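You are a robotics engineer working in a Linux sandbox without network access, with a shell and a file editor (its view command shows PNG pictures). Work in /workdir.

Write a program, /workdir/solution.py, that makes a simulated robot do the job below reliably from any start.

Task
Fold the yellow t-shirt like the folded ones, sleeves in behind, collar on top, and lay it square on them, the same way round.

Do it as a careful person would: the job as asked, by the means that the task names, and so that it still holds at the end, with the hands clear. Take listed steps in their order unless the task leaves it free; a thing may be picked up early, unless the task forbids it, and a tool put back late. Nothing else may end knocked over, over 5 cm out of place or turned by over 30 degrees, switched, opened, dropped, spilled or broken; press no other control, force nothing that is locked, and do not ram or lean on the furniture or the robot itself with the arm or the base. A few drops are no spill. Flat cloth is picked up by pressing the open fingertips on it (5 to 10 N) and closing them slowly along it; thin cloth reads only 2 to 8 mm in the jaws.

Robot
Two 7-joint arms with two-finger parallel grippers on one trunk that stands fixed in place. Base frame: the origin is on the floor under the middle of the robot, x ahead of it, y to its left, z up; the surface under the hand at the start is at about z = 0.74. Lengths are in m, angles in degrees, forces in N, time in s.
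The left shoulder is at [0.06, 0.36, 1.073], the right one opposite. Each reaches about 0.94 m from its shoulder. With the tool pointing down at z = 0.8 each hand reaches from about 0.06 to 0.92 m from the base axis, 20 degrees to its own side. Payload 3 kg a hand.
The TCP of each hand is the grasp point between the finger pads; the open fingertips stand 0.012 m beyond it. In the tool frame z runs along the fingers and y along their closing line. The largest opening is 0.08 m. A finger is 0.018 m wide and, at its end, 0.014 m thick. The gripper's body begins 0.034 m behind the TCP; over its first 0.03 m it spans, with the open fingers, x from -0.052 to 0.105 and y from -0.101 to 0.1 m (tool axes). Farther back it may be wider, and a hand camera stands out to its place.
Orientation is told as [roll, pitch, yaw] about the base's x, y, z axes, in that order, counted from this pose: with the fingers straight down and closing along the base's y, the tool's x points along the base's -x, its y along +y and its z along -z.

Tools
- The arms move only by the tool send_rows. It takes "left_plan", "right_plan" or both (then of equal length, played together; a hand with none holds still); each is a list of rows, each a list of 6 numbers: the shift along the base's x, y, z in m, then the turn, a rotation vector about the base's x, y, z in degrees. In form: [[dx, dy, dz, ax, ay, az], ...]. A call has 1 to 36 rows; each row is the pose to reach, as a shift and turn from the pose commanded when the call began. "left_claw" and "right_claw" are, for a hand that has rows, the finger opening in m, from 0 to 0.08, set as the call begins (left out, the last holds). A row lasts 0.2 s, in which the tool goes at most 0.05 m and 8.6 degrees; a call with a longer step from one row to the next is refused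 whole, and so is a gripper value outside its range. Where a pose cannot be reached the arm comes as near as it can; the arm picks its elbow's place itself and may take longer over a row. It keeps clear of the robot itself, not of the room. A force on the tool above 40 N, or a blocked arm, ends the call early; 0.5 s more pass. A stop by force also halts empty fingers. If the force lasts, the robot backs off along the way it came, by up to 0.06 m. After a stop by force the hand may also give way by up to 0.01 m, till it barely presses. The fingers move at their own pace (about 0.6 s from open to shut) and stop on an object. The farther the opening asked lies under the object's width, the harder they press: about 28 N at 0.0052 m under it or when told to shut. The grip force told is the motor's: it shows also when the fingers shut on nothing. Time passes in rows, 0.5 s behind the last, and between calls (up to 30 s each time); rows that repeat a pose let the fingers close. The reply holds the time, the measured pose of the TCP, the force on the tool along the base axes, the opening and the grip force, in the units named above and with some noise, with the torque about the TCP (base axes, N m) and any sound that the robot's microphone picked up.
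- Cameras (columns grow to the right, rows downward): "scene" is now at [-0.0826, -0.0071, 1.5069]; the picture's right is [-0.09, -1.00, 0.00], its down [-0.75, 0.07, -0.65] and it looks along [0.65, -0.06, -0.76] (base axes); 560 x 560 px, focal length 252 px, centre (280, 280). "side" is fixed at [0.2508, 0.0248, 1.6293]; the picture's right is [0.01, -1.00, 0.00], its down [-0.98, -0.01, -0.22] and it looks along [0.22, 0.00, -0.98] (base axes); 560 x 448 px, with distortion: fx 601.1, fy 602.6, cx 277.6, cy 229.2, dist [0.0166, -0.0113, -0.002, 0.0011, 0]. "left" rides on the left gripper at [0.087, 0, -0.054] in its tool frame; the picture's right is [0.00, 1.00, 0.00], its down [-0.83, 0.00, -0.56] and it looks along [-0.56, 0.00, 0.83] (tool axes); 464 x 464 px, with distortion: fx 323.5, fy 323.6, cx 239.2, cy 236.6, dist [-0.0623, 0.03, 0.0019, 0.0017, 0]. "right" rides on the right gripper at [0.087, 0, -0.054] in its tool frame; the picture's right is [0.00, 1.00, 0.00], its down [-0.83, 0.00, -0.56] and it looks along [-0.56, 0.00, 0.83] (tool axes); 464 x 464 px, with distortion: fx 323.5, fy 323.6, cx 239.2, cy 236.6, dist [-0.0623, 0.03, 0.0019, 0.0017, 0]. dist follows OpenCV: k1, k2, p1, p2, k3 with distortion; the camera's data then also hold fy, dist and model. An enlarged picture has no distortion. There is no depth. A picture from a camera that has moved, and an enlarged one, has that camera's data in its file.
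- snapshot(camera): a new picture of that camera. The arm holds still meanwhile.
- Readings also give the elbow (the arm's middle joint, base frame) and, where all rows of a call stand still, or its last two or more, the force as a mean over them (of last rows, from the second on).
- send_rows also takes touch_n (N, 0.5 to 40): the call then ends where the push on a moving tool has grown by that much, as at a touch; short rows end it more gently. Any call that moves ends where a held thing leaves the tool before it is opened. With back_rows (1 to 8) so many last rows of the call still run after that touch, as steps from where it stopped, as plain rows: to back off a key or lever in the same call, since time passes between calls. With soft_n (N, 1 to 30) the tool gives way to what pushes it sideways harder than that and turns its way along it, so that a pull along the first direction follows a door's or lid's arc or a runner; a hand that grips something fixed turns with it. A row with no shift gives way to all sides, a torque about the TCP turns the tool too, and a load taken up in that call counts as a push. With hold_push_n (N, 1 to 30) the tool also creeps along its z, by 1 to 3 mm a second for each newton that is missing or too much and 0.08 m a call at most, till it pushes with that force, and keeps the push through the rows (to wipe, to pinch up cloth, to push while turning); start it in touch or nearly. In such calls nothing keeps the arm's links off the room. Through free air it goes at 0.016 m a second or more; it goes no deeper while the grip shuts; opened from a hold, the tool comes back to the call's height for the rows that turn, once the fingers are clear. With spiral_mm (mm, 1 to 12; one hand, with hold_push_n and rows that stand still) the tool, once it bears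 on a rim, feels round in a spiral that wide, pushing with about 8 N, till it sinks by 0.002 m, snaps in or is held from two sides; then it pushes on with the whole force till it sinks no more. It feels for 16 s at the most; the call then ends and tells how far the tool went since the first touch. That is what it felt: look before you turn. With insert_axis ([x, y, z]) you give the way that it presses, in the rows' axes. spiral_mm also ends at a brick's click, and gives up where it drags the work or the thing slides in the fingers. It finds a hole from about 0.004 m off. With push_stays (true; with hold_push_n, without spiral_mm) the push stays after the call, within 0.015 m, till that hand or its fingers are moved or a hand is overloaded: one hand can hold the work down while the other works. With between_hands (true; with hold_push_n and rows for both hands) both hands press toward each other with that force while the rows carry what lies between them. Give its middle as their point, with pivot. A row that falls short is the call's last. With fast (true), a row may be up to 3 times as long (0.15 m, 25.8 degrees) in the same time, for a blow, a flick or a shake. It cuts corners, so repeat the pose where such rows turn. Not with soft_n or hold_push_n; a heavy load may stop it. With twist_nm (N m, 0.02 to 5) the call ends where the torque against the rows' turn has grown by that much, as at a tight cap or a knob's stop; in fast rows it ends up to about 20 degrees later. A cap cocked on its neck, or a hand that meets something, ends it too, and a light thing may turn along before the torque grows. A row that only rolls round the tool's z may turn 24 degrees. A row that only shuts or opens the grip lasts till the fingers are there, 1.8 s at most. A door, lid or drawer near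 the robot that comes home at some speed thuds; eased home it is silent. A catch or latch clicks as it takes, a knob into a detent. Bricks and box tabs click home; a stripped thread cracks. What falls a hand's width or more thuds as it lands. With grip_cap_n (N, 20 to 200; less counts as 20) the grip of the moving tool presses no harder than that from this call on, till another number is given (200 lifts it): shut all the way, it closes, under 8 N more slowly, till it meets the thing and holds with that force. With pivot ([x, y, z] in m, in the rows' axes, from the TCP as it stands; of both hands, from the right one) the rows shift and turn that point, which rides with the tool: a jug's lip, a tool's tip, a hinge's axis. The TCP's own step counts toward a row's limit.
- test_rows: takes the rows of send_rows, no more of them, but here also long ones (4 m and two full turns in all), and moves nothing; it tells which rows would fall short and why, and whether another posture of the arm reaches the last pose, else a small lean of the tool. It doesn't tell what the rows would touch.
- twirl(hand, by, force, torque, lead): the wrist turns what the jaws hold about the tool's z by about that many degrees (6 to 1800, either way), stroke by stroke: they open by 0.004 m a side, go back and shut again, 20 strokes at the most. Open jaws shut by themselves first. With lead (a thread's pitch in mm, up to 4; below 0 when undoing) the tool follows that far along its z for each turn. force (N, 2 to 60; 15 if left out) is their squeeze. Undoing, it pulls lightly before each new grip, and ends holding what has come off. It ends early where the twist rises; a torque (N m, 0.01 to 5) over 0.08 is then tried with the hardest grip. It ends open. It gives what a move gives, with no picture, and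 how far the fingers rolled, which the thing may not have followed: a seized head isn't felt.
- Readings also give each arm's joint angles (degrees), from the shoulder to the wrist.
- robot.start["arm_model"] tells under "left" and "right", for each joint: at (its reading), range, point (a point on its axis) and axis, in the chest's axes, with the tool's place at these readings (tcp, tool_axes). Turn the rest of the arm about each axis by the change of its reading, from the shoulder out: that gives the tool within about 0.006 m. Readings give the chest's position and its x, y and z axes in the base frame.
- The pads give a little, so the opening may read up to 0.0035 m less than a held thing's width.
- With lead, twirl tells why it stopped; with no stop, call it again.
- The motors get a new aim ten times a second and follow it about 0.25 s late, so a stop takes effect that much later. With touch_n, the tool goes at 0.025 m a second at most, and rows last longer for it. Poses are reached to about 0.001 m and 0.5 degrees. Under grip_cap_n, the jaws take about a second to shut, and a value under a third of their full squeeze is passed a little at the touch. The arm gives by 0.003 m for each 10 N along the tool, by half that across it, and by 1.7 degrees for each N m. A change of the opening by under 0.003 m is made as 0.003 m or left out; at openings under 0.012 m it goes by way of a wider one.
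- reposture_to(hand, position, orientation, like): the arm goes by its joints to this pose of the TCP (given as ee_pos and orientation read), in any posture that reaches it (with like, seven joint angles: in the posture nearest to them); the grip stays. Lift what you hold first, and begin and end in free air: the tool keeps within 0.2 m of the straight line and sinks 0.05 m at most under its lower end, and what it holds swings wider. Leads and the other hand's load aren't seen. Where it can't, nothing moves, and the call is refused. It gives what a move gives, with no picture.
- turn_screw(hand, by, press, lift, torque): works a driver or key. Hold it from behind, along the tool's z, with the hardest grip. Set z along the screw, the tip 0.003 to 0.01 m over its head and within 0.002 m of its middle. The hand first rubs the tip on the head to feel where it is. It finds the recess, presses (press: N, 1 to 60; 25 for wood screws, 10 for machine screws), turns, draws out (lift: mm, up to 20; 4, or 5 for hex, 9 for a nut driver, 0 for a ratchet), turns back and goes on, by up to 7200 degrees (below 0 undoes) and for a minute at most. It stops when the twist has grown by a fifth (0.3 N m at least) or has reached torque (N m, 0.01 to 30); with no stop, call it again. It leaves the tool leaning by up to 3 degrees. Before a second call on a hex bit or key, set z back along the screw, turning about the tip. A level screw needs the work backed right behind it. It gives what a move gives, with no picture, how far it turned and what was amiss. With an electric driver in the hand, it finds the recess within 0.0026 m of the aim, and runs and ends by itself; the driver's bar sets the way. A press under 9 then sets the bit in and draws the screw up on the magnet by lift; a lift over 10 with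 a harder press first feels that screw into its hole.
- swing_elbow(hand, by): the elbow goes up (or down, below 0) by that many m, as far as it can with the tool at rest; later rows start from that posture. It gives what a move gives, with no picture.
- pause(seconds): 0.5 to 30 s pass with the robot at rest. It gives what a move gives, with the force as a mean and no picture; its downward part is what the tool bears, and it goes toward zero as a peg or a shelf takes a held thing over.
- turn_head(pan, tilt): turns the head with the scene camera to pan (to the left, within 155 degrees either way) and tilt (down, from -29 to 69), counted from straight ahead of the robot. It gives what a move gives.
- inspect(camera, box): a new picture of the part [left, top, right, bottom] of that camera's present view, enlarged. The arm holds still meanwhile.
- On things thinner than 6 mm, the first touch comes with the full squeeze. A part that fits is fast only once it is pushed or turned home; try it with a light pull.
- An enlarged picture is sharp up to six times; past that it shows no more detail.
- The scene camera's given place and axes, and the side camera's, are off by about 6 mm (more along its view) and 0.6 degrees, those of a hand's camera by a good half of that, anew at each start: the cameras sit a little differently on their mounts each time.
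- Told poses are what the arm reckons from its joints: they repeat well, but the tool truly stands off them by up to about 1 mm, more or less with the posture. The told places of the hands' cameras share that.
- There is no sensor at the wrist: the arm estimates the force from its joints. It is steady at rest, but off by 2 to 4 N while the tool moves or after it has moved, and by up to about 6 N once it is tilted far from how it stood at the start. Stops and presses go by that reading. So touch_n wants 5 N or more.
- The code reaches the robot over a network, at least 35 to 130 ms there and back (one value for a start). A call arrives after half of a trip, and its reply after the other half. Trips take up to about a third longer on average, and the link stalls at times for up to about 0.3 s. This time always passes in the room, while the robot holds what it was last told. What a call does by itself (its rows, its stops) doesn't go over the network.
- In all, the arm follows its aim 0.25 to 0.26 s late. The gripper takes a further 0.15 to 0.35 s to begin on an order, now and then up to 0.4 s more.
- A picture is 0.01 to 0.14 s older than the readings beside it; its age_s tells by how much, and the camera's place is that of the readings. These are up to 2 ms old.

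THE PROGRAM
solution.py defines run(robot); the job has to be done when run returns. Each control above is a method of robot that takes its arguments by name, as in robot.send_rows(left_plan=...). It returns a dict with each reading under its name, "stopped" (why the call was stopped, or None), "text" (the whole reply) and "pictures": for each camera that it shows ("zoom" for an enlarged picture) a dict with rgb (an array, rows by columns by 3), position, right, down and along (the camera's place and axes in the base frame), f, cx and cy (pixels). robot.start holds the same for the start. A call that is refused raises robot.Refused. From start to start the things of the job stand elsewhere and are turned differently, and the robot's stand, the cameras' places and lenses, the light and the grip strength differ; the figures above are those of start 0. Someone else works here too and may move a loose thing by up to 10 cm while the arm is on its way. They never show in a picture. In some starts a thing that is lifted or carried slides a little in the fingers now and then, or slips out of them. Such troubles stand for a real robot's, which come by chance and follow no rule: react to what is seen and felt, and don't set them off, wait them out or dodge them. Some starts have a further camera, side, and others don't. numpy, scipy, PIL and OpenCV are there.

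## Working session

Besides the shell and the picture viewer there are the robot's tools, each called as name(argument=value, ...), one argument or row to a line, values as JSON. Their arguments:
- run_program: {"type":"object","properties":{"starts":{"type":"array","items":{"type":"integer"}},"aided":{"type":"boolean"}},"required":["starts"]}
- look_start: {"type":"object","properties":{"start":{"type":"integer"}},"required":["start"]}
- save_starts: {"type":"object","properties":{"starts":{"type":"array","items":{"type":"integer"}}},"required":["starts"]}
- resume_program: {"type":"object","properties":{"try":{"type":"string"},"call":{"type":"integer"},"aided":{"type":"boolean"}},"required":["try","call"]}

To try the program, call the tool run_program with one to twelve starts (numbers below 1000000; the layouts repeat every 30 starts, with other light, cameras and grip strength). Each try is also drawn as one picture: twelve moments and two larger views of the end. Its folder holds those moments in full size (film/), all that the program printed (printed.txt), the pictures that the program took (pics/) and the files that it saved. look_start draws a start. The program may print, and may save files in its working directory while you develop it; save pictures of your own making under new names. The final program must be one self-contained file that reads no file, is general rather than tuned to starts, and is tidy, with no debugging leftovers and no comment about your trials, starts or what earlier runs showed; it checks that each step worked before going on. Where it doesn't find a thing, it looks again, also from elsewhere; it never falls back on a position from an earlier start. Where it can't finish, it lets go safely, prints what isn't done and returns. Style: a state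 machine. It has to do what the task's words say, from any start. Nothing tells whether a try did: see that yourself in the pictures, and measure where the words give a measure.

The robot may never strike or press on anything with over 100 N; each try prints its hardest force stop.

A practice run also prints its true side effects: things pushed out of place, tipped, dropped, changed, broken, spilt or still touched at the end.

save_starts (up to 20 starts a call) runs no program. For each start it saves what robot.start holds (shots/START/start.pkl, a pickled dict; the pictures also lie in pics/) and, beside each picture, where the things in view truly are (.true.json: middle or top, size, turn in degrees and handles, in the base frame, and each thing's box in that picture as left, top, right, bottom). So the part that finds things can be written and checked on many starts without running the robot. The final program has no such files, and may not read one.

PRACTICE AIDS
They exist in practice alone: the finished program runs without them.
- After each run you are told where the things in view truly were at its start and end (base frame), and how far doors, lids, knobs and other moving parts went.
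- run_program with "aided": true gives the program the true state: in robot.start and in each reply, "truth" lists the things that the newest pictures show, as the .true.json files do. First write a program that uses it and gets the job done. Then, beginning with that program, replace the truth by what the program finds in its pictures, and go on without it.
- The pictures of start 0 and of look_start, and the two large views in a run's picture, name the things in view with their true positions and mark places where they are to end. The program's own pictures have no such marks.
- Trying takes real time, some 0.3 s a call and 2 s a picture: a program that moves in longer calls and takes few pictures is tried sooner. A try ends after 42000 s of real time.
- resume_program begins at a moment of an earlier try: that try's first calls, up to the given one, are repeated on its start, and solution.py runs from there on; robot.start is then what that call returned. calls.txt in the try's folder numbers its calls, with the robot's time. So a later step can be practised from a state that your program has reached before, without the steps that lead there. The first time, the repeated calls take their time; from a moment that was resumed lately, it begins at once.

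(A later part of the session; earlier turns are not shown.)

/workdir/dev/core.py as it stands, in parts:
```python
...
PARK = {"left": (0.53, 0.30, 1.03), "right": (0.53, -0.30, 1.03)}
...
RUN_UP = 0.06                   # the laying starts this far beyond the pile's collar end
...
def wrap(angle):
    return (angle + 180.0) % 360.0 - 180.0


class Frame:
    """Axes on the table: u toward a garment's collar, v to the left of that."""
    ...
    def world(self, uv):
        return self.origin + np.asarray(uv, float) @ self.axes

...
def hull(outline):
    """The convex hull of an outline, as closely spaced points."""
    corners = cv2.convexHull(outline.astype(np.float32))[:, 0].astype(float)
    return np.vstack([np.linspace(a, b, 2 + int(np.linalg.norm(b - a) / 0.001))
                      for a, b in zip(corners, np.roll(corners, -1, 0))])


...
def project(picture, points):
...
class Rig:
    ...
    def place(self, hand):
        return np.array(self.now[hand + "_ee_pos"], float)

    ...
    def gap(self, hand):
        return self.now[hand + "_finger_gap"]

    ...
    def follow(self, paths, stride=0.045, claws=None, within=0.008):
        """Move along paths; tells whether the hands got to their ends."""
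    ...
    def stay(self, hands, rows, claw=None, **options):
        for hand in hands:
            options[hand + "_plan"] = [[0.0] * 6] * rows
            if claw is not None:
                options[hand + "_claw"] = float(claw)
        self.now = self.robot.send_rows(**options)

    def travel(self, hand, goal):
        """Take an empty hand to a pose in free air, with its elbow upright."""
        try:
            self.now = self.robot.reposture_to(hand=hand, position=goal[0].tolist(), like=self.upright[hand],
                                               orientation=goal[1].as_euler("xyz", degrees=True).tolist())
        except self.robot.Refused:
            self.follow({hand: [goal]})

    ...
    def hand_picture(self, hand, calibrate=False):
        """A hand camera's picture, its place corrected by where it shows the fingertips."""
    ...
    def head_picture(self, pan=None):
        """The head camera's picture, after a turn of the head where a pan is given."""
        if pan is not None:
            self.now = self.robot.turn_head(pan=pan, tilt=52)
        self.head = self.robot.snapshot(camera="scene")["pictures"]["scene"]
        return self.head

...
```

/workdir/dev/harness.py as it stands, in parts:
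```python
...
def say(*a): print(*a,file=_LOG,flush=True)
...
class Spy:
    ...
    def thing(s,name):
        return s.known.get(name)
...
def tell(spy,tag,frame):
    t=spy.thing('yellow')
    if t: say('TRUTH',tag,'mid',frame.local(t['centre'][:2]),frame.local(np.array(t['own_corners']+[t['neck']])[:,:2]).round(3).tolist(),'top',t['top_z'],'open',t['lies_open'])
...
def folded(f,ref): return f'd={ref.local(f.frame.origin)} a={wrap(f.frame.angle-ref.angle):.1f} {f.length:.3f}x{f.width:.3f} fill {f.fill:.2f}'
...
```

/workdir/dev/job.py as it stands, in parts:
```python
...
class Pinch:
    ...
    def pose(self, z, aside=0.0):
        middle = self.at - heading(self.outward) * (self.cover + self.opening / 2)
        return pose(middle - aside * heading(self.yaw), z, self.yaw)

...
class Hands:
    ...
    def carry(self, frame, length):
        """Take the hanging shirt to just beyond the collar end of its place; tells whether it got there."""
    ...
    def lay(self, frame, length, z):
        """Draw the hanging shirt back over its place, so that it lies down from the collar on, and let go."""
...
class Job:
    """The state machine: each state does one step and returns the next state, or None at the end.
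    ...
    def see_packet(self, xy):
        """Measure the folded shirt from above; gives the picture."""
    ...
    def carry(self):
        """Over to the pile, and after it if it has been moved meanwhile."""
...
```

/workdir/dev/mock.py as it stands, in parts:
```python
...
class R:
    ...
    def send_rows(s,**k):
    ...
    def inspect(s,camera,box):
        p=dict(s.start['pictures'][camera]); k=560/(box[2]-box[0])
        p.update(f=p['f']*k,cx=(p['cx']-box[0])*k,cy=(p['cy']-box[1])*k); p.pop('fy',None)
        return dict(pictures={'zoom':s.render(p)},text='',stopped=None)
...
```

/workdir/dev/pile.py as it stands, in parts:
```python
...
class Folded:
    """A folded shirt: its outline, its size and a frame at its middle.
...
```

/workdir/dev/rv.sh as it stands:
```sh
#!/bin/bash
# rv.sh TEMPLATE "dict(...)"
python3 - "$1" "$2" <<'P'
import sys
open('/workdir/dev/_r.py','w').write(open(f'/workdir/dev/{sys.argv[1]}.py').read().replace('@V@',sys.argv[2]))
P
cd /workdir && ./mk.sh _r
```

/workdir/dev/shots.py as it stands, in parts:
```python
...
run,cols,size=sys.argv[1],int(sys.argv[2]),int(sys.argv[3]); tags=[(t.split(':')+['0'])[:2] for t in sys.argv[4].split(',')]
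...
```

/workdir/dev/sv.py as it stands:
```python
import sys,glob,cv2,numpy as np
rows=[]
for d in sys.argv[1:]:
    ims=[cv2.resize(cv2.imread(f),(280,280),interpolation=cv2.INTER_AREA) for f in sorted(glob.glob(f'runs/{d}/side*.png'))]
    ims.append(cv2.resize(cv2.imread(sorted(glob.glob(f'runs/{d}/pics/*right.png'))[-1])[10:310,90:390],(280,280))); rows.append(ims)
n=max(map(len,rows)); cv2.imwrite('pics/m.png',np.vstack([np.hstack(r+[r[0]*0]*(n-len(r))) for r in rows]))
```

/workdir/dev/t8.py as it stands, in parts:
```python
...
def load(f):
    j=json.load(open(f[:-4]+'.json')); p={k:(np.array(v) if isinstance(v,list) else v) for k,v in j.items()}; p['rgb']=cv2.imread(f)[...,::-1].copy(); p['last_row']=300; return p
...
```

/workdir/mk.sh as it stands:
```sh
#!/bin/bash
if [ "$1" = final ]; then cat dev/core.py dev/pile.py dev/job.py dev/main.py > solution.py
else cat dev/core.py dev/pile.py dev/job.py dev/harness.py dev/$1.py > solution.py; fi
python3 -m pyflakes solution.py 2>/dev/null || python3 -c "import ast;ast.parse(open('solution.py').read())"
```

```bash
cd /workdir && for s in 12 5 24; do grep -h -E '^(VAR|L )' runs/032_start$s/log.txt; done; grep -h -E '^R ' runs/032_start12/log.txt runs/032_start5/log.txt; grep -n -A14 'STATE fold_half' runs/031_start174/log.txt | tail -1 >/dev/null; awk '/STATE fold_half/{f=1} /STATE check_half/{f=0} f' runs/031_start161/log.txt | cut -c1-230
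```

```text
VAR {'spread': 12, 'tilt': 15, 'ramp': 2, 'pre': 0, 'lean': 20}
L 12  30  31  32  33  34  35  35  35  34  33  32  32  32  32  30  32  32  32  32  32  32
L 24  32  32  33  33  33  33  33  32  31  31  31  30  28  23  19  24  19  19  20  21  23
L 20  28  29  30  31  31  32  32  32  31  31  30  30  30  28  26  23  19  20  20  22  23
L 11  22  22  24  25  26  27  28  29  29  29  29  28  27  24  20  26  30  30  29  31  32
L 28  29  30  31  32  33  34  34  34  34  33  32  31  31  32  28  31  31  31  31  31  32
L 21  33  34  34  35  35  35  34  33  32  32  31  31  30  19  15  18  20  21  22  33  33!
L 8  24  25  26  27  28  28  28  29  29  28  28  27  25  23  20  23  27  26  26  27  29
L 14  24  25  26  27  28  29  30  30  30  30  29  29  28  24  21  16  15  16  16  18!  18!
VAR {'spread': 12, 'tilt': 0, 'ramp': 2, 'pre': 0, 'lean': 0}
L 12  30  31  32  33  34  34  35  35  34  34  33  33  33  33  33  33  33  33  33  30  28
L 24  32  32  33  33  33  33  33  32  32  31  31  30  30  28  27  27  26  26  26  27  30
L 20  28  29  30  31  32  32  32  32  31  31  30  30  29  29  27  27  27  27  27  28  28
L 11  23  24  26  27  29  31  32  33  33  33  33  32  31  30  29  29  29  28  28  29  31
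L 28  29  30  30  32  33  34  34  34  34  33  32  32  32  32  33  33  33  33  33  30  28
L 21  33  34  34  34  35  34  34  33  32  32  32  32  31  30  28  28  28  28  27  29  30
L 8  24  25  26  27  27  28  29  29  29  29  28  28  27  25  24  23  23  23  22  24  26
L 14  24  25  26  27  28  29  30  30  30  30  29  29  28  27  26  25  25  25  25  27  28
VAR {'spread': 18, 'tilt': 0, 'ramp': 4, 'pre': 0, 'lean': 10}
L 12  30  32  33  35  36  37  37  36  35  34  33  33  33  34  35  35  34  34  34  32  31
L 24  32  33  34  36  36  35  34  32  31  30  30  29  29  30  24  27  27  27  26  28  30
L 20  28  30  32  34  34  34  34  33  31  30  30  30  29  30  30  29  29  29  29  29  29
L 11  22  23  26  28  29  30  31  31  31  31  31  31  30  29  28  29  30  30  30  31  32
L 28  29  30  32  34  36  36  36  36  35  34  33  32  32  33  34  34  34  34  33  31  30
L 21  33  34  36  37  37  36  35  33  32  31  30  30  30  30  30  30  31  30  30  29  30
L 8  24  26  27  29  30  30  30  30  30  30  29  28  27  25  23  26  27  27  26  27  30
L 14  24  26  28  30  31  31  32  31  31  31  30  30  29  28  27  28  29  29  29  30!  32!
R 12  26  27  27  28  29  30  30  30  30  30  29  28  27  24  19  25  30  29  28  29  32
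R 24  24  25  26  27  29  30  31  32  32  32  31  31  31  31  31  29  29  29  29  30  31
R 20  28  29  30  31  32  32  32  32  32  31  31  30  29  25  22  26  27  27  27  30  33
R 11  33  33  34  34  35  35  35  34  33  32  32  31  31  28  25  29  30  30  30  31  33
R 28  27  28  28  29  30  30  30  30  30  30  29  29  27  25  21  25  30  29  28  30  32
R 21  22  23  24  26  27  29  30  31  31  31  30  30  29  26  23  28  32  31  31  33  35
R 8  32  33  34  34  35  36  35  35  34  33  32  32  32  31  30  32  33  32  32  32  26
R 14  32  33  34  34  34  34  34  33  32  32  32  32  31  29  25  27  29  29  29  30  30
R 12  24  25  26  26  27  28  28  29  29  29  28  28  27  26  24  24  24  24  23  25  27
R 24  22  23  24  25  27  28  29  30  31  31  31  31  30  30  29  29  29  29  30  30  30
R 20  26  27  28  29  30  30  31  31  32  32  32  31  31  29  28  28  28  28  27  29  32
R 11  30  31  31  32  33  33  33  33  33  33  33  32  32  31  30  30  29  29  29  30  30
R 28  25  26  26  27  28  28  29  29  29  29  29  28  27  26  24  24  24  24  23  25  28
R 21  21  22  23  24  25  26  27  28  29  29  29  29  29  28  27  27  27  27  27  29  29
R 8  29  30  31  32  32  33  34  34  34  34  33  33  33  32  32  32  32  31  31  28  12
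R 14  29  30  31  32  32  33  33  33  33  33  34  34  33  31  28  28  28  28  28  34  39
STATE fold_half
#41 repo t=76.1 w=819 | r [0.557,-0.178,1.096] [0,23,-94] Fz=0.0 gap=20.4 g=0 E=[0.08,-0.25,1.38] 
#42 snapshot {'camera': 'right'}
#43 repo t=78.8 w=825 | r [0.53,-0.3,1.03] [0,0,0] Fz=0.5 gap=20.4 g=0 E=[0.09,-0.35,1.4] 
REACH -0.005
#44 send t=82.6 w=832 left_c=0.034 right_=0.034 | l [0.736,-0.04,0.824] [0,0,-93] Fz=-0.1 gap=33.8 g=0 E=[0.35,0.23,1.13] | r [0.732,-0.198,0.824] [0,0,87] Fz=0.1 gap=34.2 g=0 E=[0.33,-0.32,1.25] 
#45 snapshot {'camera': 'left'}
closeup [0.001 0.002] 0.99
#46 snapshot {'camera': 'right'}
closeup [ 0.002 -0.009] 0.99
#47 send t=83.8 w=843 | l [0.738,-0.036,0.764] [0,0,-94] Fz=1.1 gap=33.8 g=0 E=[0.36,0.22,1.09] | r [0.733,-0.206,0.764] [0,0,86] Fz=0.8 gap=34.2 g=0 E=[0.35,-0.32,1.21] 
#48 send t=85.8 w=888 hold_p=7.0 | l [0.738,-0.037,0.756] [0,0,-94] Fz=6.9 gap=34.0 g=1 E=[0.36,0.22,1.08] | r [0.734,-0.205,0.757] [0,0,86] Fz=6.1 gap=34.4 g=0 E=[0.36,-0.32,1.21] 
#49 send t=87.3 w=922 hold_p=7.0 left_c=0.0 right_=0.0 | l [0.738,-0.038,0.756] [0,0,-94] Fz=7.6 gap=2.8 g=36 E=[0.36,0.22,1.08] | r [0.734,-0.205,0.757] [0,0,87] Fz=7.8 gap=2.8 g=36 E=[0.36,-0.32,1.21] 
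PINCH [2.8, 2.8]
#50 send t=91.5 w=1007 | l [0.36,-0.015,0.778] [15,-12,-96] Fz=-0.7 gap=2.8 g=36 E=[0.17,0.17,1.31] | r [0.343,-0.184,0.778] [-15,-12,90] Fz=0.3 gap=2.8 g=36 E=[0.17,-0.24,1.35] 
#51 send t=92.5 w=1028 left_c=0.024 right_=0.024 | l [0.359,-0.015,0.778] [15,-11,-96] Fz=-1.3 gap=23.6 g=0 E=[0.17,0.17,1.31] | r [0.343,-0.184,0.779] [-15,-12,90] Fz=-0.3 gap=23.6 g=0 E=[0.18,-0.24,1.35] 
#52 send t=95.2 w=1084 | l [0.292,-0.011,0.806] [-5,-12,-92] Fz=-0.4 gap=23.6 g=0 E=[0.25,0.3,1.33] | r [0.276,-0.181,0.807] [5,-12,86] Fz=-0.2 gap=23.6 g=0 E=[0.12,-0.3,1.39] 
#53 send t=96.2 w=1086 | l [0.293,-0.011,0.842] [-5,-12,-92] Fz=-0.8 gap=23.6 g=0 E=[0.23,0.33,1.35] | r [0.277,-0.181,0.842] [5,-12,86] Fz=0.8 gap=23.6 g=0 E=[0.04,-0.31,1.39] 
#54 send t=98.5 w=1089 | l [0.499,-0.011,0.884] [-5,-12,-92] Fz=-1.2 gap=23.6 g=0 E=[0.29,0.36,1.31] | r [0.483,-0.18,0.882] [5,-12,86] Fz=-0.2 gap=23.6 g=0 E=[0.17,-0.34,1.38] 
#55 send t=101.1 w=1093 | l [0.497,0.147,0.894] [-5,-12,-92] Fz=0.5 gap=23.6 g=0 E=[0.22,0.43,1.35] | r [0.483,-0.224,0.894] [5,-12,86] Fz=-0.1 gap=23.6 g=0 E=[0.15,-0.34,1.39] !! stopped in row 6 (left hand): the arm was blocked;
SHORT {'left': [0.002, 0.103, 0.006], 'right': [0.0, -0.026, 0.006]}
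#56 repo t=104.6 w=1098 | l [0.53,0.3,1.03] [0,0,0] Fz=-0.5 gap=23.6 g=0 E=[0.09,0.35,1.4] 
#57 repo t=108.4 w=1104 | r [0.53,-0.3,1.03] [0,0,0] Fz=-1.1 gap=23.6 g=0 E=[0.09,-0.35,1.4] 
```

```bash
cd /workdir && python3 - <<'E'
import pickle,glob
f=sorted(glob.glob('shots/*/start.pkl'))[0]; s=pickle.load(open(f,'rb'))
import json
print(json.dumps(s['arm_model']['left'])[:1800])
E
ls dev
```

```text
{"at": [11.84, -2.51, 4.97, 135.94, 0.1, 46.57, 16.71], "range": [[-164.0, 164.0], [-99.0, 99.0], [-164.0, 164.0], [6.0, 174.0], [-164.0, 164.0], [-33.0, 179.0], [-209.0, 119.0]], "point": [[0.06, 0.36, 0.0], [0.06, 0.36, 0.0], [0.0465, 0.3628, 0.3157], [0.1254, 0.339, 0.3193], [0.4468, 0.2428, 0.1151], [0.4468, 0.2428, 0.1151], [0.5311, 0.2177, 0.0081]], "axis": [[0.0, 0.0, -1.0], [0.2051, 0.9787, 0.0], [0.0429, -0.009, -0.999], [0.289, 0.9573, 0.0038], [-0.6958, 0.2074, 0.6876], [0.2878, 0.9577, 0.0025], [-0.0004, -0.0024, 1.0]], "slides": [false, false, false, false, false, false, false], "tcp": [0.5312, 0.2179, -0.0919], "tool_axes": [[-1.0, 0.0004, -0.0004], [0.0004, 1.0, 0.0024], [0.0004, 0.0024, -1.0]]}
_r.py
act.py
core.py
core_027.bak
e1.py
e10.py
e11.py
e12.py
e13.py
e2.py
e3.py
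e4.py
e5.py
e6.py
e7.py
e8.py
e9.py
fold.py
geo.py
grip.py
harness.py
job.py
job_027.bak
lib.py
main.py
mock.py
mont.py
old
pick.py
pile.py
r1.py
r2.py
r3.py
r4.py
r5.py
rv.sh
seq.py
shots.py
sides.py
sum.sh
sv.py
t1.py
t10.py
t11.py
t2.py
t3.py
t4.py
t5.py
t6.py
t7.py
t8.py
t9.py
tops.py
util.py
var13.py
```

```bash
cd /workdir && cat > dev/elb.py <<'E'
import sys,glob,re
for d in sorted(sum((glob.glob(f'runs/{r}_start*') for r in sys.argv[1:]),[])):
    L=open(d+'/log.txt').read().split('\n'); st=''; out=[]; seq=[]; on=False; other=0
    for l in L:
        if l.startswith('STATE'): st=l[6:]; on=False
        if l.startswith('PINCH') and st=='fold_half': on=True; seq.append('|')
        m=re.search(r'\| l \[([-\d.]+),([-\d.]+),([-\d.]+)\].*?E=\[([-\d.]+),([-\d.]+),([-\d.]+)\]',l)
        if m:
            y=float(m[5])
            if on: seq.append(f"{100*y:.0f}"+('r' if ' repo' in l else '')+('!' if '!!' in l else ''))
            elif y>other: other=y; os_=st
    print(d[5:],' '.join(seq),' other',other,os_)
E
python3 dev/elb.py 027 031
```

```text
027_start123 | 16 16 27 30 43! 35r  other 0.36 fold_side
027_start125 | 26 26 31 35 37 35r  other 0.35 find_shirt
027_start128 | 15 15 25 28 39 36r  other 0.36 find_shirt
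027_start134 | 16 16 28 32 45! 36r  other 0.37 fold_side
027_start137 | 13 13 29 33 41 35r  other 0.35 find_shirt
027_start140 | 19 19 30 37 43! 36r  other 0.36 find_shirt
027_start141 | 28 28 36 39 37 35r  other 0.37 fold_side
027_start142 | 31 31 30 29 30 35r  other 0.35 find_shirt
027_start143 | 16 16 30 33 40 35r  other 0.36 find_shirt
027_start144 | 28 28 30 44 45 35r  other 0.36 fold_side
027_start146 | 19 19 17 18 24 36r  other 0.36 find_shirt
027_start149 | 19 19 25 28 43! 36r  other 0.36 find_shirt
031_start150 | 30 30 30 29 34 32 35r  other 0.36 fold_side
031_start153 | 16 16 27 30 34 37 36r  other 0.36 find_shirt
031_start155 | 28 28 30 28 36 34 36r  other 0.36 find_shirt
031_start156 | 21 21 19 20 23 26 36r  other 0.36 find_shirt
031_start161 | 17 17 30 33 36 43! 35r  other 0.36 find_shirt
031_start162 | 42 42 31 32 34 34 35r  other 0.35 find_shirt
031_start164 | 16 16 28 33 37 42 36r  other 0.36 find_shirt
031_start170 | 45! 40 40 39 39 | 24 24 24 24 26 26 37r  other 0.44 recover
031_start171 | 18 18 27 32 32 34 36r  other 0.36 find_shirt
031_start174 | 37 37 39 43 49 54! 35r  other 0.36 fold_side
031_start175 | 24 24 27 31 37 42 36r  other 0.36 find_shirt
031_start179 | 16 16 25 29 34 38 36r  other 0.36 find_shirt
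```

```bash
cd /workdir && cat > dev/r6.py <<'E'
def experiment(spy):
    V=dict(pile=((0.526,-0.574),-25.8),z=0.7727,length=0.228,cap=30,eye=((0.74,-0.16),-100)); V.update(@V@); say(V)
    j=Job(spy); rig=j.rig; rig.upright={'left':[11.8,-2.5,5.0,135.9,0.1,46.6,16.7],'right':[11.3,0.9,4.5,126.0,-0.1,53.1,15.8]}
    f=Frame(*V['pile']); j.pile=Folded(hull(f.world(np.array([(1,1),(1,-1),(-1,-1),(-1,1)])*[0.111,0.091])),f.angle); z=j.pile_z=V['z']; j.collar=f.angle; length=V['length']; n=[0]
    def shot(at=None):
        p=rig.hand_picture('left'); c,r=project(p,rig.place('right')-[0,0,0.11] if at is None else at); n[0]+=1
        cv2.imwrite(f'side{n[0]}.png',spy.inspect(camera='left',box=[int(max(0,c-125)),int(max(0,r-125)),int(min(463,c+125)),int(min(463,r+125))])['pictures']['zoom']['rgb'][::-1,::-1,::-1])
    rig.travel('left',pose((0.42,0.33),0.95,-100,45,-100)); shot()
    if V['cap']:
        rig.stay(['right'],5,claw=0,grip_cap_n=V['cap']); shot()
    j.hands.carry(f,length); say('GAP',rig.gap('right'))
    rig.travel('left',pose(V['eye'][0],0.93,V['eye'][1],38,V['eye'][1])); shot()
    j.hands.lay(f,length,z); rig.travel('left',pose(PARK['left'][:2],1.03))
    try: j.see_packet(f.origin); print(folded(j.packet,f))
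    except Trouble as e: print(e)
E
dev/rv.sh r6 "dict()"
```

```text
(no output)
```

resume_program(
  try="031_start170",
  call=102,
)

```text
start 170: the program ran to its end; ended at 171 s after 3 calls; force stops 0; side effects: feast shirt is still touched; picture: runs/035_start170/film.png
truly, at the start (base frame, m): yellow t-shirt middle [0.492, -0.007, 0.742], its own corners (two of the hem, then the upper outer ends) [[0.269, -0.185, 0.742], [0.252, 0.148, 0.742], [0.594, 0.251, 0.743], [0.62, -0.253, 0.743]], the middle of its top edge [0.695, 0.004, 0.742], 100% lying open; folded white t-shirt middle [0.528, -0.578, 0.771], turned -116.0 degrees; folded red t-shirt middle [0.537, -0.574, 0.75], turned -119.0 degrees
truly, at the end (base frame, m): yellow t-shirt middle [0.334, -0.024, 0.965], its own corners (two of the hem, then the upper outer ends) [[0.305, -0.043, 0.873], [0.328, -0.002, 0.895], [0.304, -0.066, 0.924], [0.363, -0.093, 0.981]], the middle of its top edge [0.284, -0.015, 0.867], 11% lying open
EXC Refused('-128 is not a number from 0 to 464')
```

```bash
cd /workdir && cut -c1-250 runs/035_start170/log.txt | head; ls runs/035_start170/pics | tail -3
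```

```text
{'pile': ((0.526, -0.574), -25.8), 'z': 0.7727, 'length': 0.228, 'cap': 30, 'eye': ((0.74, -0.16), -100)}
#1 repo t=170.8 w=61 | l [0.506,0.37,1.101] [0,-9,-21] Fz=0.2 gap=23.5 g=0 E=[0.01,0.42,1.39] !! stopped (left hand): the arm was blocked (forearm on something outside); the commanded pose is now the measured one
#2 snapshot {'camera': 'left'}
#3 REFUSED inspect -128 is not a number from 0 to 464
Traceback (most recent call last):
  File "solution.py", line 1187, in run
    instrument(spy); experiment(spy)
                     ~~~~~~~~~~^^^^^
  File "solution.py", line 1197, in experiment
    rig.travel('left',pose((0.42,0.33),0.95,-100,45,-100)); shot()
130_left.json
130_left.png
```

```bash
cd /workdir && python3 - <<'E'
s=open('dev/r6.py').read()
s=s.replace("rig.travel('left',pose((0.42,0.33),0.95,-100,45,-100)); shot()\n","""def head():
        p=rig.head_picture(); c,r=project(p,rig.place('right')-[0,0,0.11]); n[0]+=1
        cv2.imwrite(f'side{n[0]}.png',spy.inspect(camera='scene',box=[int(c-60),int(r-60),int(c+60),int(r+60)])['pictures']['zoom']['rgb'][...,::-1]); tell(spy,'hang',Frame(rig.place('right')[:2],rig.now['right_orientation'][2]+90)); t=spy.thing('yellow'); t and say(rig.place('right')[2]-np.array(t['own_corners']+[t['neck']])[:,2])
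    head()
""").replace("grip_cap_n=V['cap']); shot()","grip_cap_n=V['cap']); head()").replace("V['eye'][1])); shot()","V['eye'][1])); shot(); head()")
open('dev/r6.py','w').write(s)
E
dev/rv.sh r6 "dict()"
```

```text
(no output)
```

resume_program(
  try="031_start170",
  call=102,
  aided=true,
)

```text
start 170: the program ran to its end; ended at 195 s after 18 calls; force stops 0; side effects: none; picture: runs/036_start170/film.png
truly, at the start (base frame, m): yellow t-shirt middle [0.492, -0.007, 0.742], its own corners (two of the hem, then the upper outer ends) [[0.269, -0.185, 0.742], [0.252, 0.148, 0.742], [0.594, 0.251, 0.743], [0.62, -0.253, 0.743]], the middle of its top edge [0.695, 0.004, 0.742], 100% lying open; folded white t-shirt middle [0.528, -0.578, 0.771], turned -116.0 degrees; folded red t-shirt middle [0.537, -0.574, 0.75], turned -119.0 degrees
truly, at the end (base frame, m): yellow t-shirt middle [0.546, -0.583, 0.802], its own corners (two of the hem, then the upper outer ends) [[0.676, -0.583, 0.782], [0.617, -0.666, 0.794], [0.626, -0.584, 0.798], [0.632, -0.544, 0.795]], the middle of its top edge [0.613, -0.613, 0.816], 22% lying open; folded white t-shirt middle [0.528, -0.578, 0.771], turned -116.0 degrees; folded red t-shirt middle [0.537, -0.574, 0.75], turned -119.0 degrees; linen basket middle [0.835, -0.67, 0.785], turned -82.0 degrees
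d=[0.023 0.002] a=3.9 0.221x0.157 fill 0.91
```

```bash
cd /workdir && cut -c1-200 runs/036_start170/log.txt | head -22; python3 dev/sv.py 036_start170; python3 - <<'E'
import cv2,glob,numpy as np
a=cv2.imread('/workdir/pics/m.png')
import subprocess; subprocess.run('python3 dev/shots.py 031 5 280 PACKET:0 170 150 161 164 174',shell=True,cwd='/workdir')
b=cv2.imread('/workdir/pics/m.png'); cv2.imwrite('/workdir/pics/m.png',np.vstack([a,b]))
E
```

```text
{'pile': ((0.526, -0.574), -25.8), 'z': 0.7727, 'length': 0.228, 'cap': 30, 'eye': ((0.74, -0.16), -100)}
#1 snapshot {'camera': 'scene'}
#2 inspect {'camera': 'scene', 'box': [213, 189, 333, 309]}
TRUTH hang mid [0.004 0.001] [[0.028, 0.017], [0.003, -0.022], [0.034, 0.04], [-0.016, 0.074], [0.046, -0.012]] top 1.056 open 0.1
[0.162 0.139 0.111 0.051 0.169]
#3 send t=168.9 w=37 grip_c=30 right_=0.0 | r [0.341,-0.023,1.034] [0,0,96] Fz=-2.0 gap=5.7 g=38 E=[0.02,-0.34,1.4] 
#4 snapshot {'camera': 'scene'}
#5 inspect {'camera': 'scene', 'box': [213, 189, 333, 309]}
TRUTH hang mid [0.005 0.001] [[0.032, 0.018], [0.007, -0.021], [0.038, 0.04], [-0.015, 0.073], [0.051, -0.012]] top 1.056 open 0.11
[0.161 0.139 0.11  0.051 0.168]
#6 send t=176.4 w=161 | r [0.683,-0.649,1.034] [0,0,-116] Fz=-1.3 gap=4.0 g=30 E=[0.26,-0.44,1.32] 
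GAP 0.004
#7 repo t=180.2 w=217 | l [0.74,-0.16,0.93] [0,-38,-100] Fz=2.5 gap=23.5 g=0 E=[0.34,0.2,1.08] 
#8 snapshot {'camera': 'left'}
#9 inspect {'camera': 'left', 'box': [130, 218, 380, 463]}
#10 snapshot {'camera': 'scene'}
#11 inspect {'camera': 'scene', 'box': [367, 107, 487, 227]}
TRUTH hang mid [0.004 0.005] [[0.004, 0.033], [-0.0, -0.029], [0.032, 0.039], [-0.025, 0.069], [0.047, -0.003]] top 1.055 open 0.12
[0.223 0.208 0.169 0.128 0.174]
#12 send t=184.8 w=294 | r [0.463,-0.544,0.814] [0,0,-116] Fz=-0.7 gap=4.0 g=30 E=[0.2,-0.42,1.36] 
#13 send t=186.2 w=313 right_=0.024 | r [0.463,-0.543,0.815] [0,0,-116] Fz=-0.5 gap=24.0 g=0 E=[0.2,-0.42,1.36] 
#14 send t=187.9 w=328 | r [0.452,-0.539,0.84] [0,0,-116] Fz=-1.1 gap=24.0 g=0 E=[0.18,-0.41,1.37] 
```

View /workdir/pics/m.png

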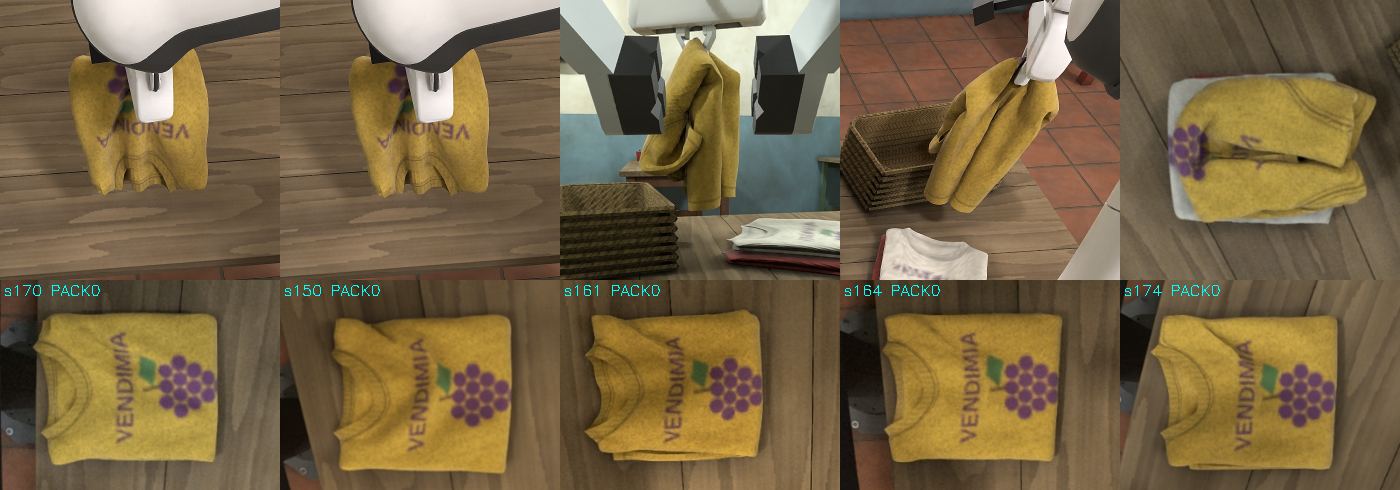

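```bash
cd /workdir && cat > dev/r7.py <<'E'
def experiment(spy):
    V=dict(pile=((0.526,-0.574),-25.8),length=0.228,cap=30,wait=3,stride=0.012,parts=8); V.update(@V@); say(V)
    j=Job(spy); rig=j.rig; f=Frame(*V['pile']); length=V['length']
    def head():
        rig.head_picture(); t=spy.thing('yellow'); say('HANG',rig.place('right')[2]-np.array(t['own_corners']+[t['neck']])[:,2])
    if V['cap']: rig.stay(['right'],5,claw=0,grip_cap_n=V['cap'])
    for i in range(V['wait']): rig.stay(['right'],10); head()
    start,over=rig.place('right'),f.world((length/2+RUN_UP,0)); first,last=rig.now['right_orientation'][2],wrap(f.angle-90)
    for part in np.arange(1,V['parts']+1)/V['parts']:
        rig.follow({'right':[pose(start[:2]+(over-start[:2])*part,start[2],first+(last-first)*part)]},stride=V['stride']); head()
E
dev/rv.sh r7 "dict()"
```

```text
(no output)
```

resume_program(
  try="031_start170",
  call=102,
  aided=true,
)

```text
start 170: the program ran to its end; ended at 194 s after 23 calls; force stops 0; side effects: feast shirt is still touched; picture: runs/037_start170/film.png
truly, at the start (base frame, m): yellow t-shirt middle [0.492, -0.007, 0.742], its own corners (two of the hem, then the upper outer ends) [[0.269, -0.185, 0.742], [0.252, 0.148, 0.742], [0.594, 0.251, 0.743], [0.62, -0.253, 0.743]], the middle of its top edge [0.695, 0.004, 0.742], 100% lying open; folded white t-shirt middle [0.528, -0.578, 0.771], turned -116.0 degrees; folded red t-shirt middle [0.537, -0.574, 0.75], turned -119.0 degrees
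truly, at the end (base frame, m): yellow t-shirt middle [0.688, -0.648, 0.936], its own corners (two of the hem, then the upper outer ends) [[0.702, -0.628, 0.815], [0.682, -0.68, 0.834], [0.73, -0.627, 0.871], [0.688, -0.576, 0.915]], the middle of its top edge [0.726, -0.676, 0.861], 12% lying open; linen basket middle [0.835, -0.67, 0.785], turned -82.0 degrees; folded white t-shirt middle [0.528, -0.578, 0.771], turned -116.0 degrees; folded red t-shirt middle [0.537, -0.574, 0.75], turned -119.0 degrees
```

```bash
cd /workdir && grep -v snapshot runs/037_start170/log.txt | cut -c1-120
```

```text
{'pile': ((0.526, -0.574), -25.8), 'length': 0.228, 'cap': 30, 'wait': 3, 'stride': 0.012, 'parts': 8}
#1 send t=168.7 w=22 grip_c=30 right_=0.0 | r [0.341,-0.024,1.034] [0,0,96] Fz=-2.2 gap=5.7 g=38 E=[0.02,-0.34,1.4] 
#2 send t=171.2 w=63 | r [0.341,-0.024,1.034] [0,0,96] Fz=-2.1 gap=5.7 g=38 E=[0.02,-0.34,1.4] 
HANG [0.16  0.139 0.11  0.052 0.167]
#4 send t=173.9 w=106 | r [0.341,-0.024,1.034] [0,0,96] Fz=-2.3 gap=5.7 g=37 E=[0.02,-0.34,1.4] 
HANG [0.16  0.139 0.109 0.052 0.167]
#6 send t=176.5 w=151 | r [0.341,-0.024,1.034] [0,0,96] Fz=-2.2 gap=5.7 g=38 E=[0.02,-0.34,1.4] 
HANG [0.16  0.139 0.109 0.052 0.167]
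#8 send t=178.7 w=188 | r [0.384,-0.103,1.034] [0,0,70] Fz=-3.1 gap=5.5 g=36 E=[0.01,-0.35,1.4] 
HANG [0.161 0.139 0.111 0.054 0.166]
#10 send t=181.0 w=228 | r [0.427,-0.18,1.035] [0,0,43] Fz=-0.7 gap=5.3 g=35 E=[0.01,-0.35,1.4] 
HANG [0.164 0.14  0.113 0.057 0.167]
#12 send t=183.2 w=273 | r [0.468,-0.258,1.034] [0,0,16] Fz=0.6 gap=5.0 g=34 E=[0.03,-0.34,1.4] 
HANG [0.165 0.141 0.116 0.06  0.168]
#14 send t=185.4 w=310 | r [0.513,-0.337,1.034] [0,0,-10] Fz=-1.5 gap=4.5 g=33 E=[0.06,-0.35,1.4] 
HANG [0.167 0.141 0.117 0.062 0.167]
#16 send t=187.7 w=348 | r [0.554,-0.415,1.034] [0,0,-36] Fz=-0.8 gap=4.5 g=33 E=[0.11,-0.36,1.4] 
HANG [0.169 0.142 0.118 0.064 0.167]
#18 send t=189.9 w=385 | r [0.598,-0.494,1.034] [0,0,-63] Fz=-1.0 gap=4.3 g=32 E=[0.16,-0.38,1.38] 
HANG [0.169 0.142 0.119 0.066 0.166]
#20 send t=192.1 w=421 | r [0.64,-0.571,1.034] [0,0,-89] Fz=0.3 gap=4.0 g=30 E=[0.21,-0.41,1.36] 
HANG [0.171 0.142 0.121 0.068 0.165]
#22 send t=194.4 w=454 | r [0.682,-0.65,1.035] [0,0,-116] Fz=-0.8 gap=4.0 g=30 E=[0.26,-0.44,1.32] 
HANG [0.22  0.2   0.164 0.12  0.174]
```

```bash
cd /workdir && cat > dev/r8.py <<'E'
def experiment(spy):
    V=dict(cap=0,legs=()); V.update(@V@); say(V)
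    j=Job(spy); rig=j.rig
    def head():
        rig.head_picture(); t=spy.thing('yellow'); say('HANG',rig.place('right')[2]-np.array(t['own_corners']+[t['neck']])[:,2])
    if V['cap']: rig.stay(['right'],5,claw=0,grip_cap_n=V['cap'])
    head()
    for xy,yaws,stride in V['legs']:
        start=rig.place('right'); xy=start[:2] if xy is None else np.array(xy)
        rig.follow({'right':[pose(start[:2]+(xy-start[:2])*(i+1)/len(yaws),start[2],y) for i,y in enumerate(yaws)]},stride=stride); head()
E
dev/rv.sh r8 "dict(cap=30,legs=(((0.5,-0.2),(96,),0.045),((0.34,-0.02),(96,),0.045),((0.5,-0.2),(96,),0.045),(None,(43,-10),0.045),(None,(-63,-116),0.045),((0.68,-0.65),(-116,),0.045)))"
```

```text
(no output)
```

resume_program(
  try="031_start170",
  call=102,
  aided=true,
)

```text
start 170: the program ran to its end; ended at 187 s after 14 calls; force stops 0; side effects: feast shirt is still touched; picture: runs/038_start170/film.png
truly, at the start (base frame, m): yellow t-shirt middle [0.492, -0.007, 0.742], its own corners (two of the hem, then the upper outer ends) [[0.269, -0.185, 0.742], [0.252, 0.148, 0.742], [0.594, 0.251, 0.743], [0.62, -0.253, 0.743]], the middle of its top edge [0.695, 0.004, 0.742], 100% lying open; folded white t-shirt middle [0.528, -0.578, 0.771], turned -116.0 degrees; folded red t-shirt middle [0.537, -0.574, 0.75], turned -119.0 degrees
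truly, at the end (base frame, m): yellow t-shirt middle [0.68, -0.642, 0.922], its own corners (two of the hem, then the upper outer ends) [[0.647, -0.594, 0.791], [0.629, -0.662, 0.81], [0.701, -0.636, 0.831], [0.715, -0.585, 0.816]], the middle of its top edge [0.692, -0.661, 0.855], 12% lying open; linen basket middle [0.835, -0.67, 0.785], turned -82.0 degrees; folded white t-shirt middle [0.528, -0.578, 0.771], turned -116.0 degrees; folded red t-shirt middle [0.537, -0.574, 0.75], turned -119.0 degrees
```

```bash
cd /workdir && grep -v snapshot $(ls -d runs/*_start170 | tail -1)/log.txt | cut -c1-120
```

```text
{'cap': 30, 'legs': (((0.5, -0.2), (96,), 0.045), ((0.34, -0.02), (96,), 0.045), ((0.5, -0.2), (96,), 0.045), (None, (43
#1 send t=168.7 w=30 grip_c=30 right_=0.0 | r [0.341,-0.024,1.034] [0,0,96] Fz=-2.2 gap=5.7 g=38 E=[0.02,-0.34,1.4] 
HANG [0.16  0.139 0.109 0.052 0.165]
#3 send t=170.5 w=67 | r [0.501,-0.201,1.034] [0,0,96] Fz=-0.4 gap=5.7 g=38 E=[0.08,-0.35,1.4] 
HANG [0.163 0.139 0.111 0.054 0.168]
#5 send t=172.3 w=101 | r [0.339,-0.019,1.034] [0,0,96] Fz=-1.7 gap=5.7 g=38 E=[0.03,-0.34,1.4] 
HANG [0.161 0.139 0.111 0.054 0.167]
#7 send t=174.9 w=146 | r [0.5,-0.199,1.035] [0,0,96] Fz=-2.2 gap=5.7 g=38 E=[0.08,-0.35,1.4] 
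HANG [0.163 0.138 0.113 0.057 0.167]
#9 send t=179.5 w=219 | r [0.5,-0.2,1.034] [0,0,-10] Fz=-2.0 gap=4.7 g=33 E=[0.07,-0.34,1.4] 
HANG [0.169 0.141 0.119 0.065 0.169]
#11 send t=183.4 w=279 | r [0.5,-0.201,1.034] [0,0,-116] Fz=0.1 gap=4.0 g=30 E=[0.05,-0.25,1.38] 
HANG [0.243 0.22  0.192 0.168 0.177]
#13 send t=187.0 w=328 | r [0.68,-0.648,1.035] [0,0,-116] Fz=-0.9 gap=4.0 g=31 E=[0.22,-0.52,1.31] 
HANG [0.245 0.225 0.204 0.219 0.18 ]
```

```bash
cd /workdir && cat > dev/r9.py <<'E'
def experiment(spy):
    V=dict(cap=30,legs=()); V.update(@V@); say(V)
    j=Job(spy); rig=j.rig
    def head():
        rig.head_picture(); t=spy.thing('yellow'); say('HANG',rig.place('right')[2]-np.array(t['own_corners']+[t['neck']])[:,2])
    if V['cap']: rig.stay(['right'],5,claw=0,grip_cap_n=V['cap'])
    rig.follow({'right':[pose((0.5,-0.2),rig.place('right')[2],rig.now['right_orientation'][2])]}); head()
    for by,n in V['legs']:
        rig.now=spy.send_rows(right_plan=[[0,0,0,0,0,by*(i+1)/n] for i in range(n)]); head()
E
dev/rv.sh r9 "dict(legs=((-69,3),(-69,36),(69,3),(69,10),(-69,3),(-69,3),(-69,3)))"
```

```text
(no output)
```

resume_program(
  try="031_start170",
  call=102,
  aided=true,
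)

```text
start 170: the program ran to its end; ended at 188 s after 17 calls; force stops 0; side effects: feast shirt is still touched; picture: runs/039_start170/film.png
truly, at the start (base frame, m): yellow t-shirt middle [0.492, -0.007, 0.742], its own corners (two of the hem, then the upper outer ends) [[0.269, -0.185, 0.742], [0.252, 0.148, 0.742], [0.594, 0.251, 0.743], [0.62, -0.253, 0.743]], the middle of its top edge [0.695, 0.004, 0.742], 100% lying open; folded white t-shirt middle [0.528, -0.578, 0.771], turned -116.0 degrees; folded red t-shirt middle [0.537, -0.574, 0.75], turned -119.0 degrees
truly, at the end (base frame, m): yellow t-shirt middle [0.505, -0.199, 0.931], its own corners (two of the hem, then the upper outer ends) [[0.508, -0.166, 0.803], [0.464, -0.228, 0.815], [0.548, -0.178, 0.862], [0.498, -0.132, 0.895]], the middle of its top edge [0.55, -0.222, 0.862], 12% lying open
```

```bash
cd /workdir && grep -v snapshot $(ls -d runs/*_start170 | tail -1)/log.txt | cut -c1-120
```

```text
{'cap': 30, 'legs': ((-69, 3), (-69, 36), (69, 3), (69, 10), (-69, 3), (-69, 3), (-69, 3))}
#1 send t=168.7 w=25 grip_c=30 right_=0.0 | r [0.341,-0.024,1.034] [0,0,96] Fz=-2.2 gap=5.7 g=38 E=[0.02,-0.34,1.4] 
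#2 send t=170.4 w=52 | r [0.5,-0.2,1.035] [0,0,96] Fz=-0.9 gap=5.7 g=37 E=[0.08,-0.35,1.4] 
HANG [0.163 0.139 0.112 0.055 0.169]
#4 send t=171.7 w=71 | r [0.5,-0.2,1.034] [0,0,27] Fz=-0.2 gap=5.0 g=34 E=[0.08,-0.34,1.4] 
HANG [0.165 0.141 0.115 0.059 0.169]
#6 send t=179.5 w=172 | r [0.5,-0.2,1.034] [0,0,-42] Fz=-0.7 gap=4.5 g=32 E=[0.07,-0.34,1.4] 
HANG [0.169 0.141 0.119 0.065 0.167]
#8 send t=180.9 w=190 | r [0.5,-0.201,1.034] [0,0,27] Fz=0.6 gap=4.0 g=30 E=[0.08,-0.34,1.4] 
HANG [0.173 0.142 0.122 0.073 0.166]
#10 send t=183.6 w=222 | r [0.5,-0.2,1.034] [0,0,96] Fz=-1.4 gap=4.0 g=30 E=[0.08,-0.35,1.4] 
HANG [0.225 0.211 0.164 0.122 0.172]
#12 send t=184.8 w=237 | r [0.5,-0.2,1.035] [0,0,28] Fz=-0.6 gap=4.0 g=30 E=[0.08,-0.34,1.4] 
HANG [0.227 0.215 0.167 0.13  0.172]
#14 send t=186.1 w=254 | r [0.5,-0.2,1.034] [0,0,-42] Fz=-0.2 gap=4.0 g=31 E=[0.07,-0.34,1.4] 
HANG [0.228 0.218 0.168 0.133 0.172]
#16 send t=188.2 w=281 | r [0.5,-0.2,1.034] [0,0,-111] Fz=0.9 gap=4.0 g=30 E=[0.06,-0.28,1.39] 
HANG [0.231 0.219 0.172 0.139 0.172]
```

```bash
cd /workdir && cat > dev/hang.py <<'E'
import sys,glob,cv2,re,numpy as np
ims=[]
for d in sys.argv[2:]:
    d='runs/'+d; L=open(d+'/log.txt').read().split('\n'); zs=sorted(glob.glob(d+'/pics/*zoom*.png'))
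    i=next(i for i,l in enumerate(L) if l.startswith('HEAD')); k=sum(1 for l in L[:i] if ' inspect ' in l)
    g=[re.search(r'gap=([\d.]+) g=(\d+)',l) for l in L[:i]]; g=[m for m in g if m][-1]
    im=cv2.resize(cv2.imread(zs[k-1]),(230,230),interpolation=cv2.INTER_AREA); gn=min(2.0,max(1,190/np.percentile(im[...,2],97))); im=np.clip(im*gn,0,255).astype('u1')
    cv2.putText(im,f"{d.split('start')[1]} {g[1]}/{g[2]}",(3,222),0,0.5,(255,255,0),1); ims.append(im)
cols=int(sys.argv[1])
while len(ims)%cols: ims.append(ims[0]*0)
cv2.imwrite('pics/m.png',np.vstack([np.hstack(ims[i:i+cols]) for i in range(0,len(ims),cols)]))
E
python3 dev/hang.py 6 031_start170 023_start124 023_start131 027_start125 027_start144 031_start153 031_start175 027_start143 031_start150 031_start161 031_start162 031_start179; ls runs/031_start153
```

```text
calls.txt
film
film.png
log.txt
pics
printed.txt
solution.py
```

View /workdir/pics/m.png

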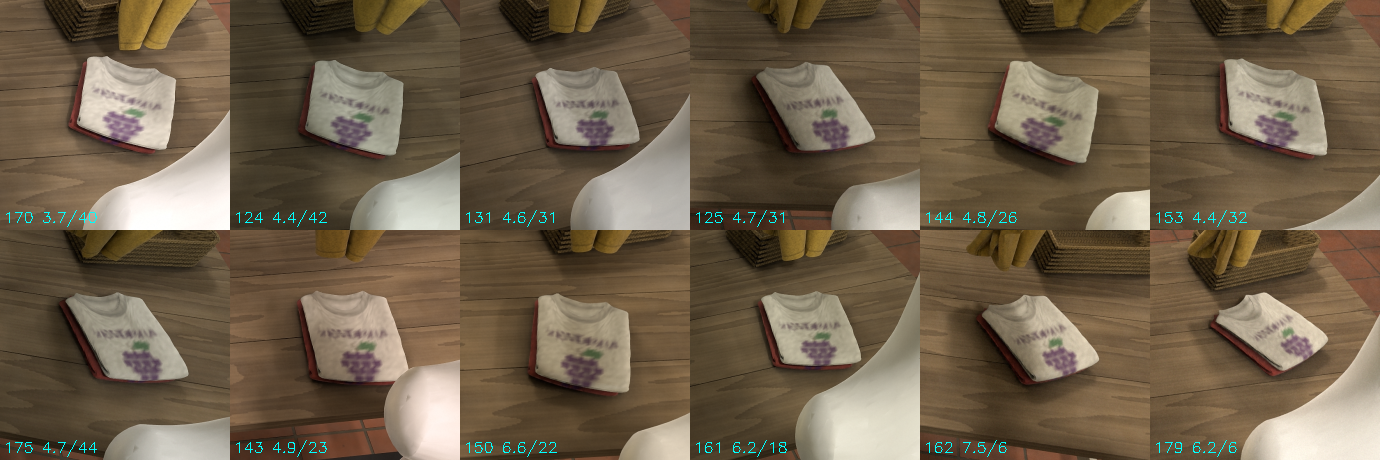

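```bash
cd /workdir && awk '/STATE confirm_pile/{f=1} /STATE smooth/{f=0} f' runs/027_start140/log.txt | grep -E '^(PILE|HEAD|LAID|#.* send)' | cut -c1-150; grep PACKET runs/027_start140/log.txt; for s in 027_start149 031_start179 031_start153 027_start137; do grep -E '^(PILE|LAID)' runs/$s/log.txt | sed -n '2,3p' | cut -c1-110; done
```

```text
PILE True d=[ 0.529 -0.573] a=-25.6 0.223x0.182 fill 0.95 0.7679954418151113 [0.01  0.    0.    0.001]
#73 send t=125.5 w=1257 right_=0.07 | r [0.441,-0.024,0.85] [0,0,94] Fz=-0.3 gap=69.5 g=0 E=[0.2,-0.27,1.35] 
#75 send t=126.7 w=1271 | r [0.442,-0.009,0.769] [0,0,94] Fz=0.7 gap=69.5 g=0 E=[0.25,-0.24,1.31] 
#76 send t=128.7 w=1346 hold_p=7.0 | r [0.442,-0.009,0.761] [0,0,94] Fz=5.6 gap=69.5 g=0 E=[0.26,-0.24,1.3] 
#77 send t=134.5 w=1693 hold_p=7.0 right_=0.0 | r [0.442,-0.009,0.761] [0,0,94] Fz=6.7 gap=6.6 g=21 E=[0.26,-0.24,1.3] 
#78 send t=137.3 w=1828 | r [0.347,-0.016,1.013] [0,0,94] Fz=-0.9 gap=6.6 g=20 E=[0.04,-0.33,1.4] 
#79 send t=143.6 w=2139 | r [0.679,-0.646,1.012] [0,0,-116] Fz=-1.5 gap=5.9 g=19 E=[0.26,-0.44,1.32] 
HEAD (array([0., 0.]), 0.0)
#81 send t=148.1 w=2390 | r [0.473,-0.546,0.811] [0,0,-116] Fz=-1.2 gap=5.9 g=18 E=[0.21,-0.42,1.35] 
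#82 send t=149.3 w=2443 right_=0.024 | r [0.473,-0.546,0.811] [0,0,-115] Fz=-1.3 gap=24.0 g=0 E=[0.21,-0.42,1.35] 
#83 send t=150.7 w=2496 | r [0.462,-0.541,0.835] [0,0,-116] Fz=0.4 gap=24.0 g=0 E=[0.19,-0.41,1.37] 
#84 send t=151.6 w=2524 | r [0.461,-0.541,0.87] [0,0,-116] Fz=-0.3 gap=24.0 g=0 E=[0.16,-0.4,1.38] 
LAID d=[0.01  0.014] a=6.9 0.208x0.170 fill 0.94 out 0.006 off 0.033 bare 1 None
PACKET d=[0. 0.] a=0.0 0.213x0.185 fill 0.98 out 0.001  None
PILE True d=[ 0.548 -0.593] a=26.4 0.222x0.182 fill 0.95 0.7723109775769372 [0.01  0.    0.    0.001]
LAID d=[-0.006 -0.007] a=-5.8 0.205x0.174 fill 0.97 out 0.004 off 0.023 bare 0 None
PILE True d=[ 0.545 -0.595] a=26.8 0.221x0.181 fill 0.95 0.7757989407551094 [0.01  0.    0.    0.001]
LAID d=[ 0.001 -0.004] a=-4.4 0.216x0.173 fill 0.94 out 0.003 off 0.016 bare 0 None
PILE True d=[ 0.557 -0.561] a=-17.0 0.222x0.181 fill 0.95 0.7711317882853317 [0.01  0.    0.    0.001]
LAID d=[ 0.003 -0.003] a=-4.8 0.202x0.167 fill 0.97 out 0.003 off 0.021 bare 0 None
PILE True d=[ 0.552 -0.435] a=-5.7 0.223x0.183 fill 0.95 0.7670580919124701 [0.01  0.001 0.    0.001]
LAID d=[0.005 0.009] a=1.1 0.208x0.172 fill 0.95 out 0.004 off 0.016 bare 0 None
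```

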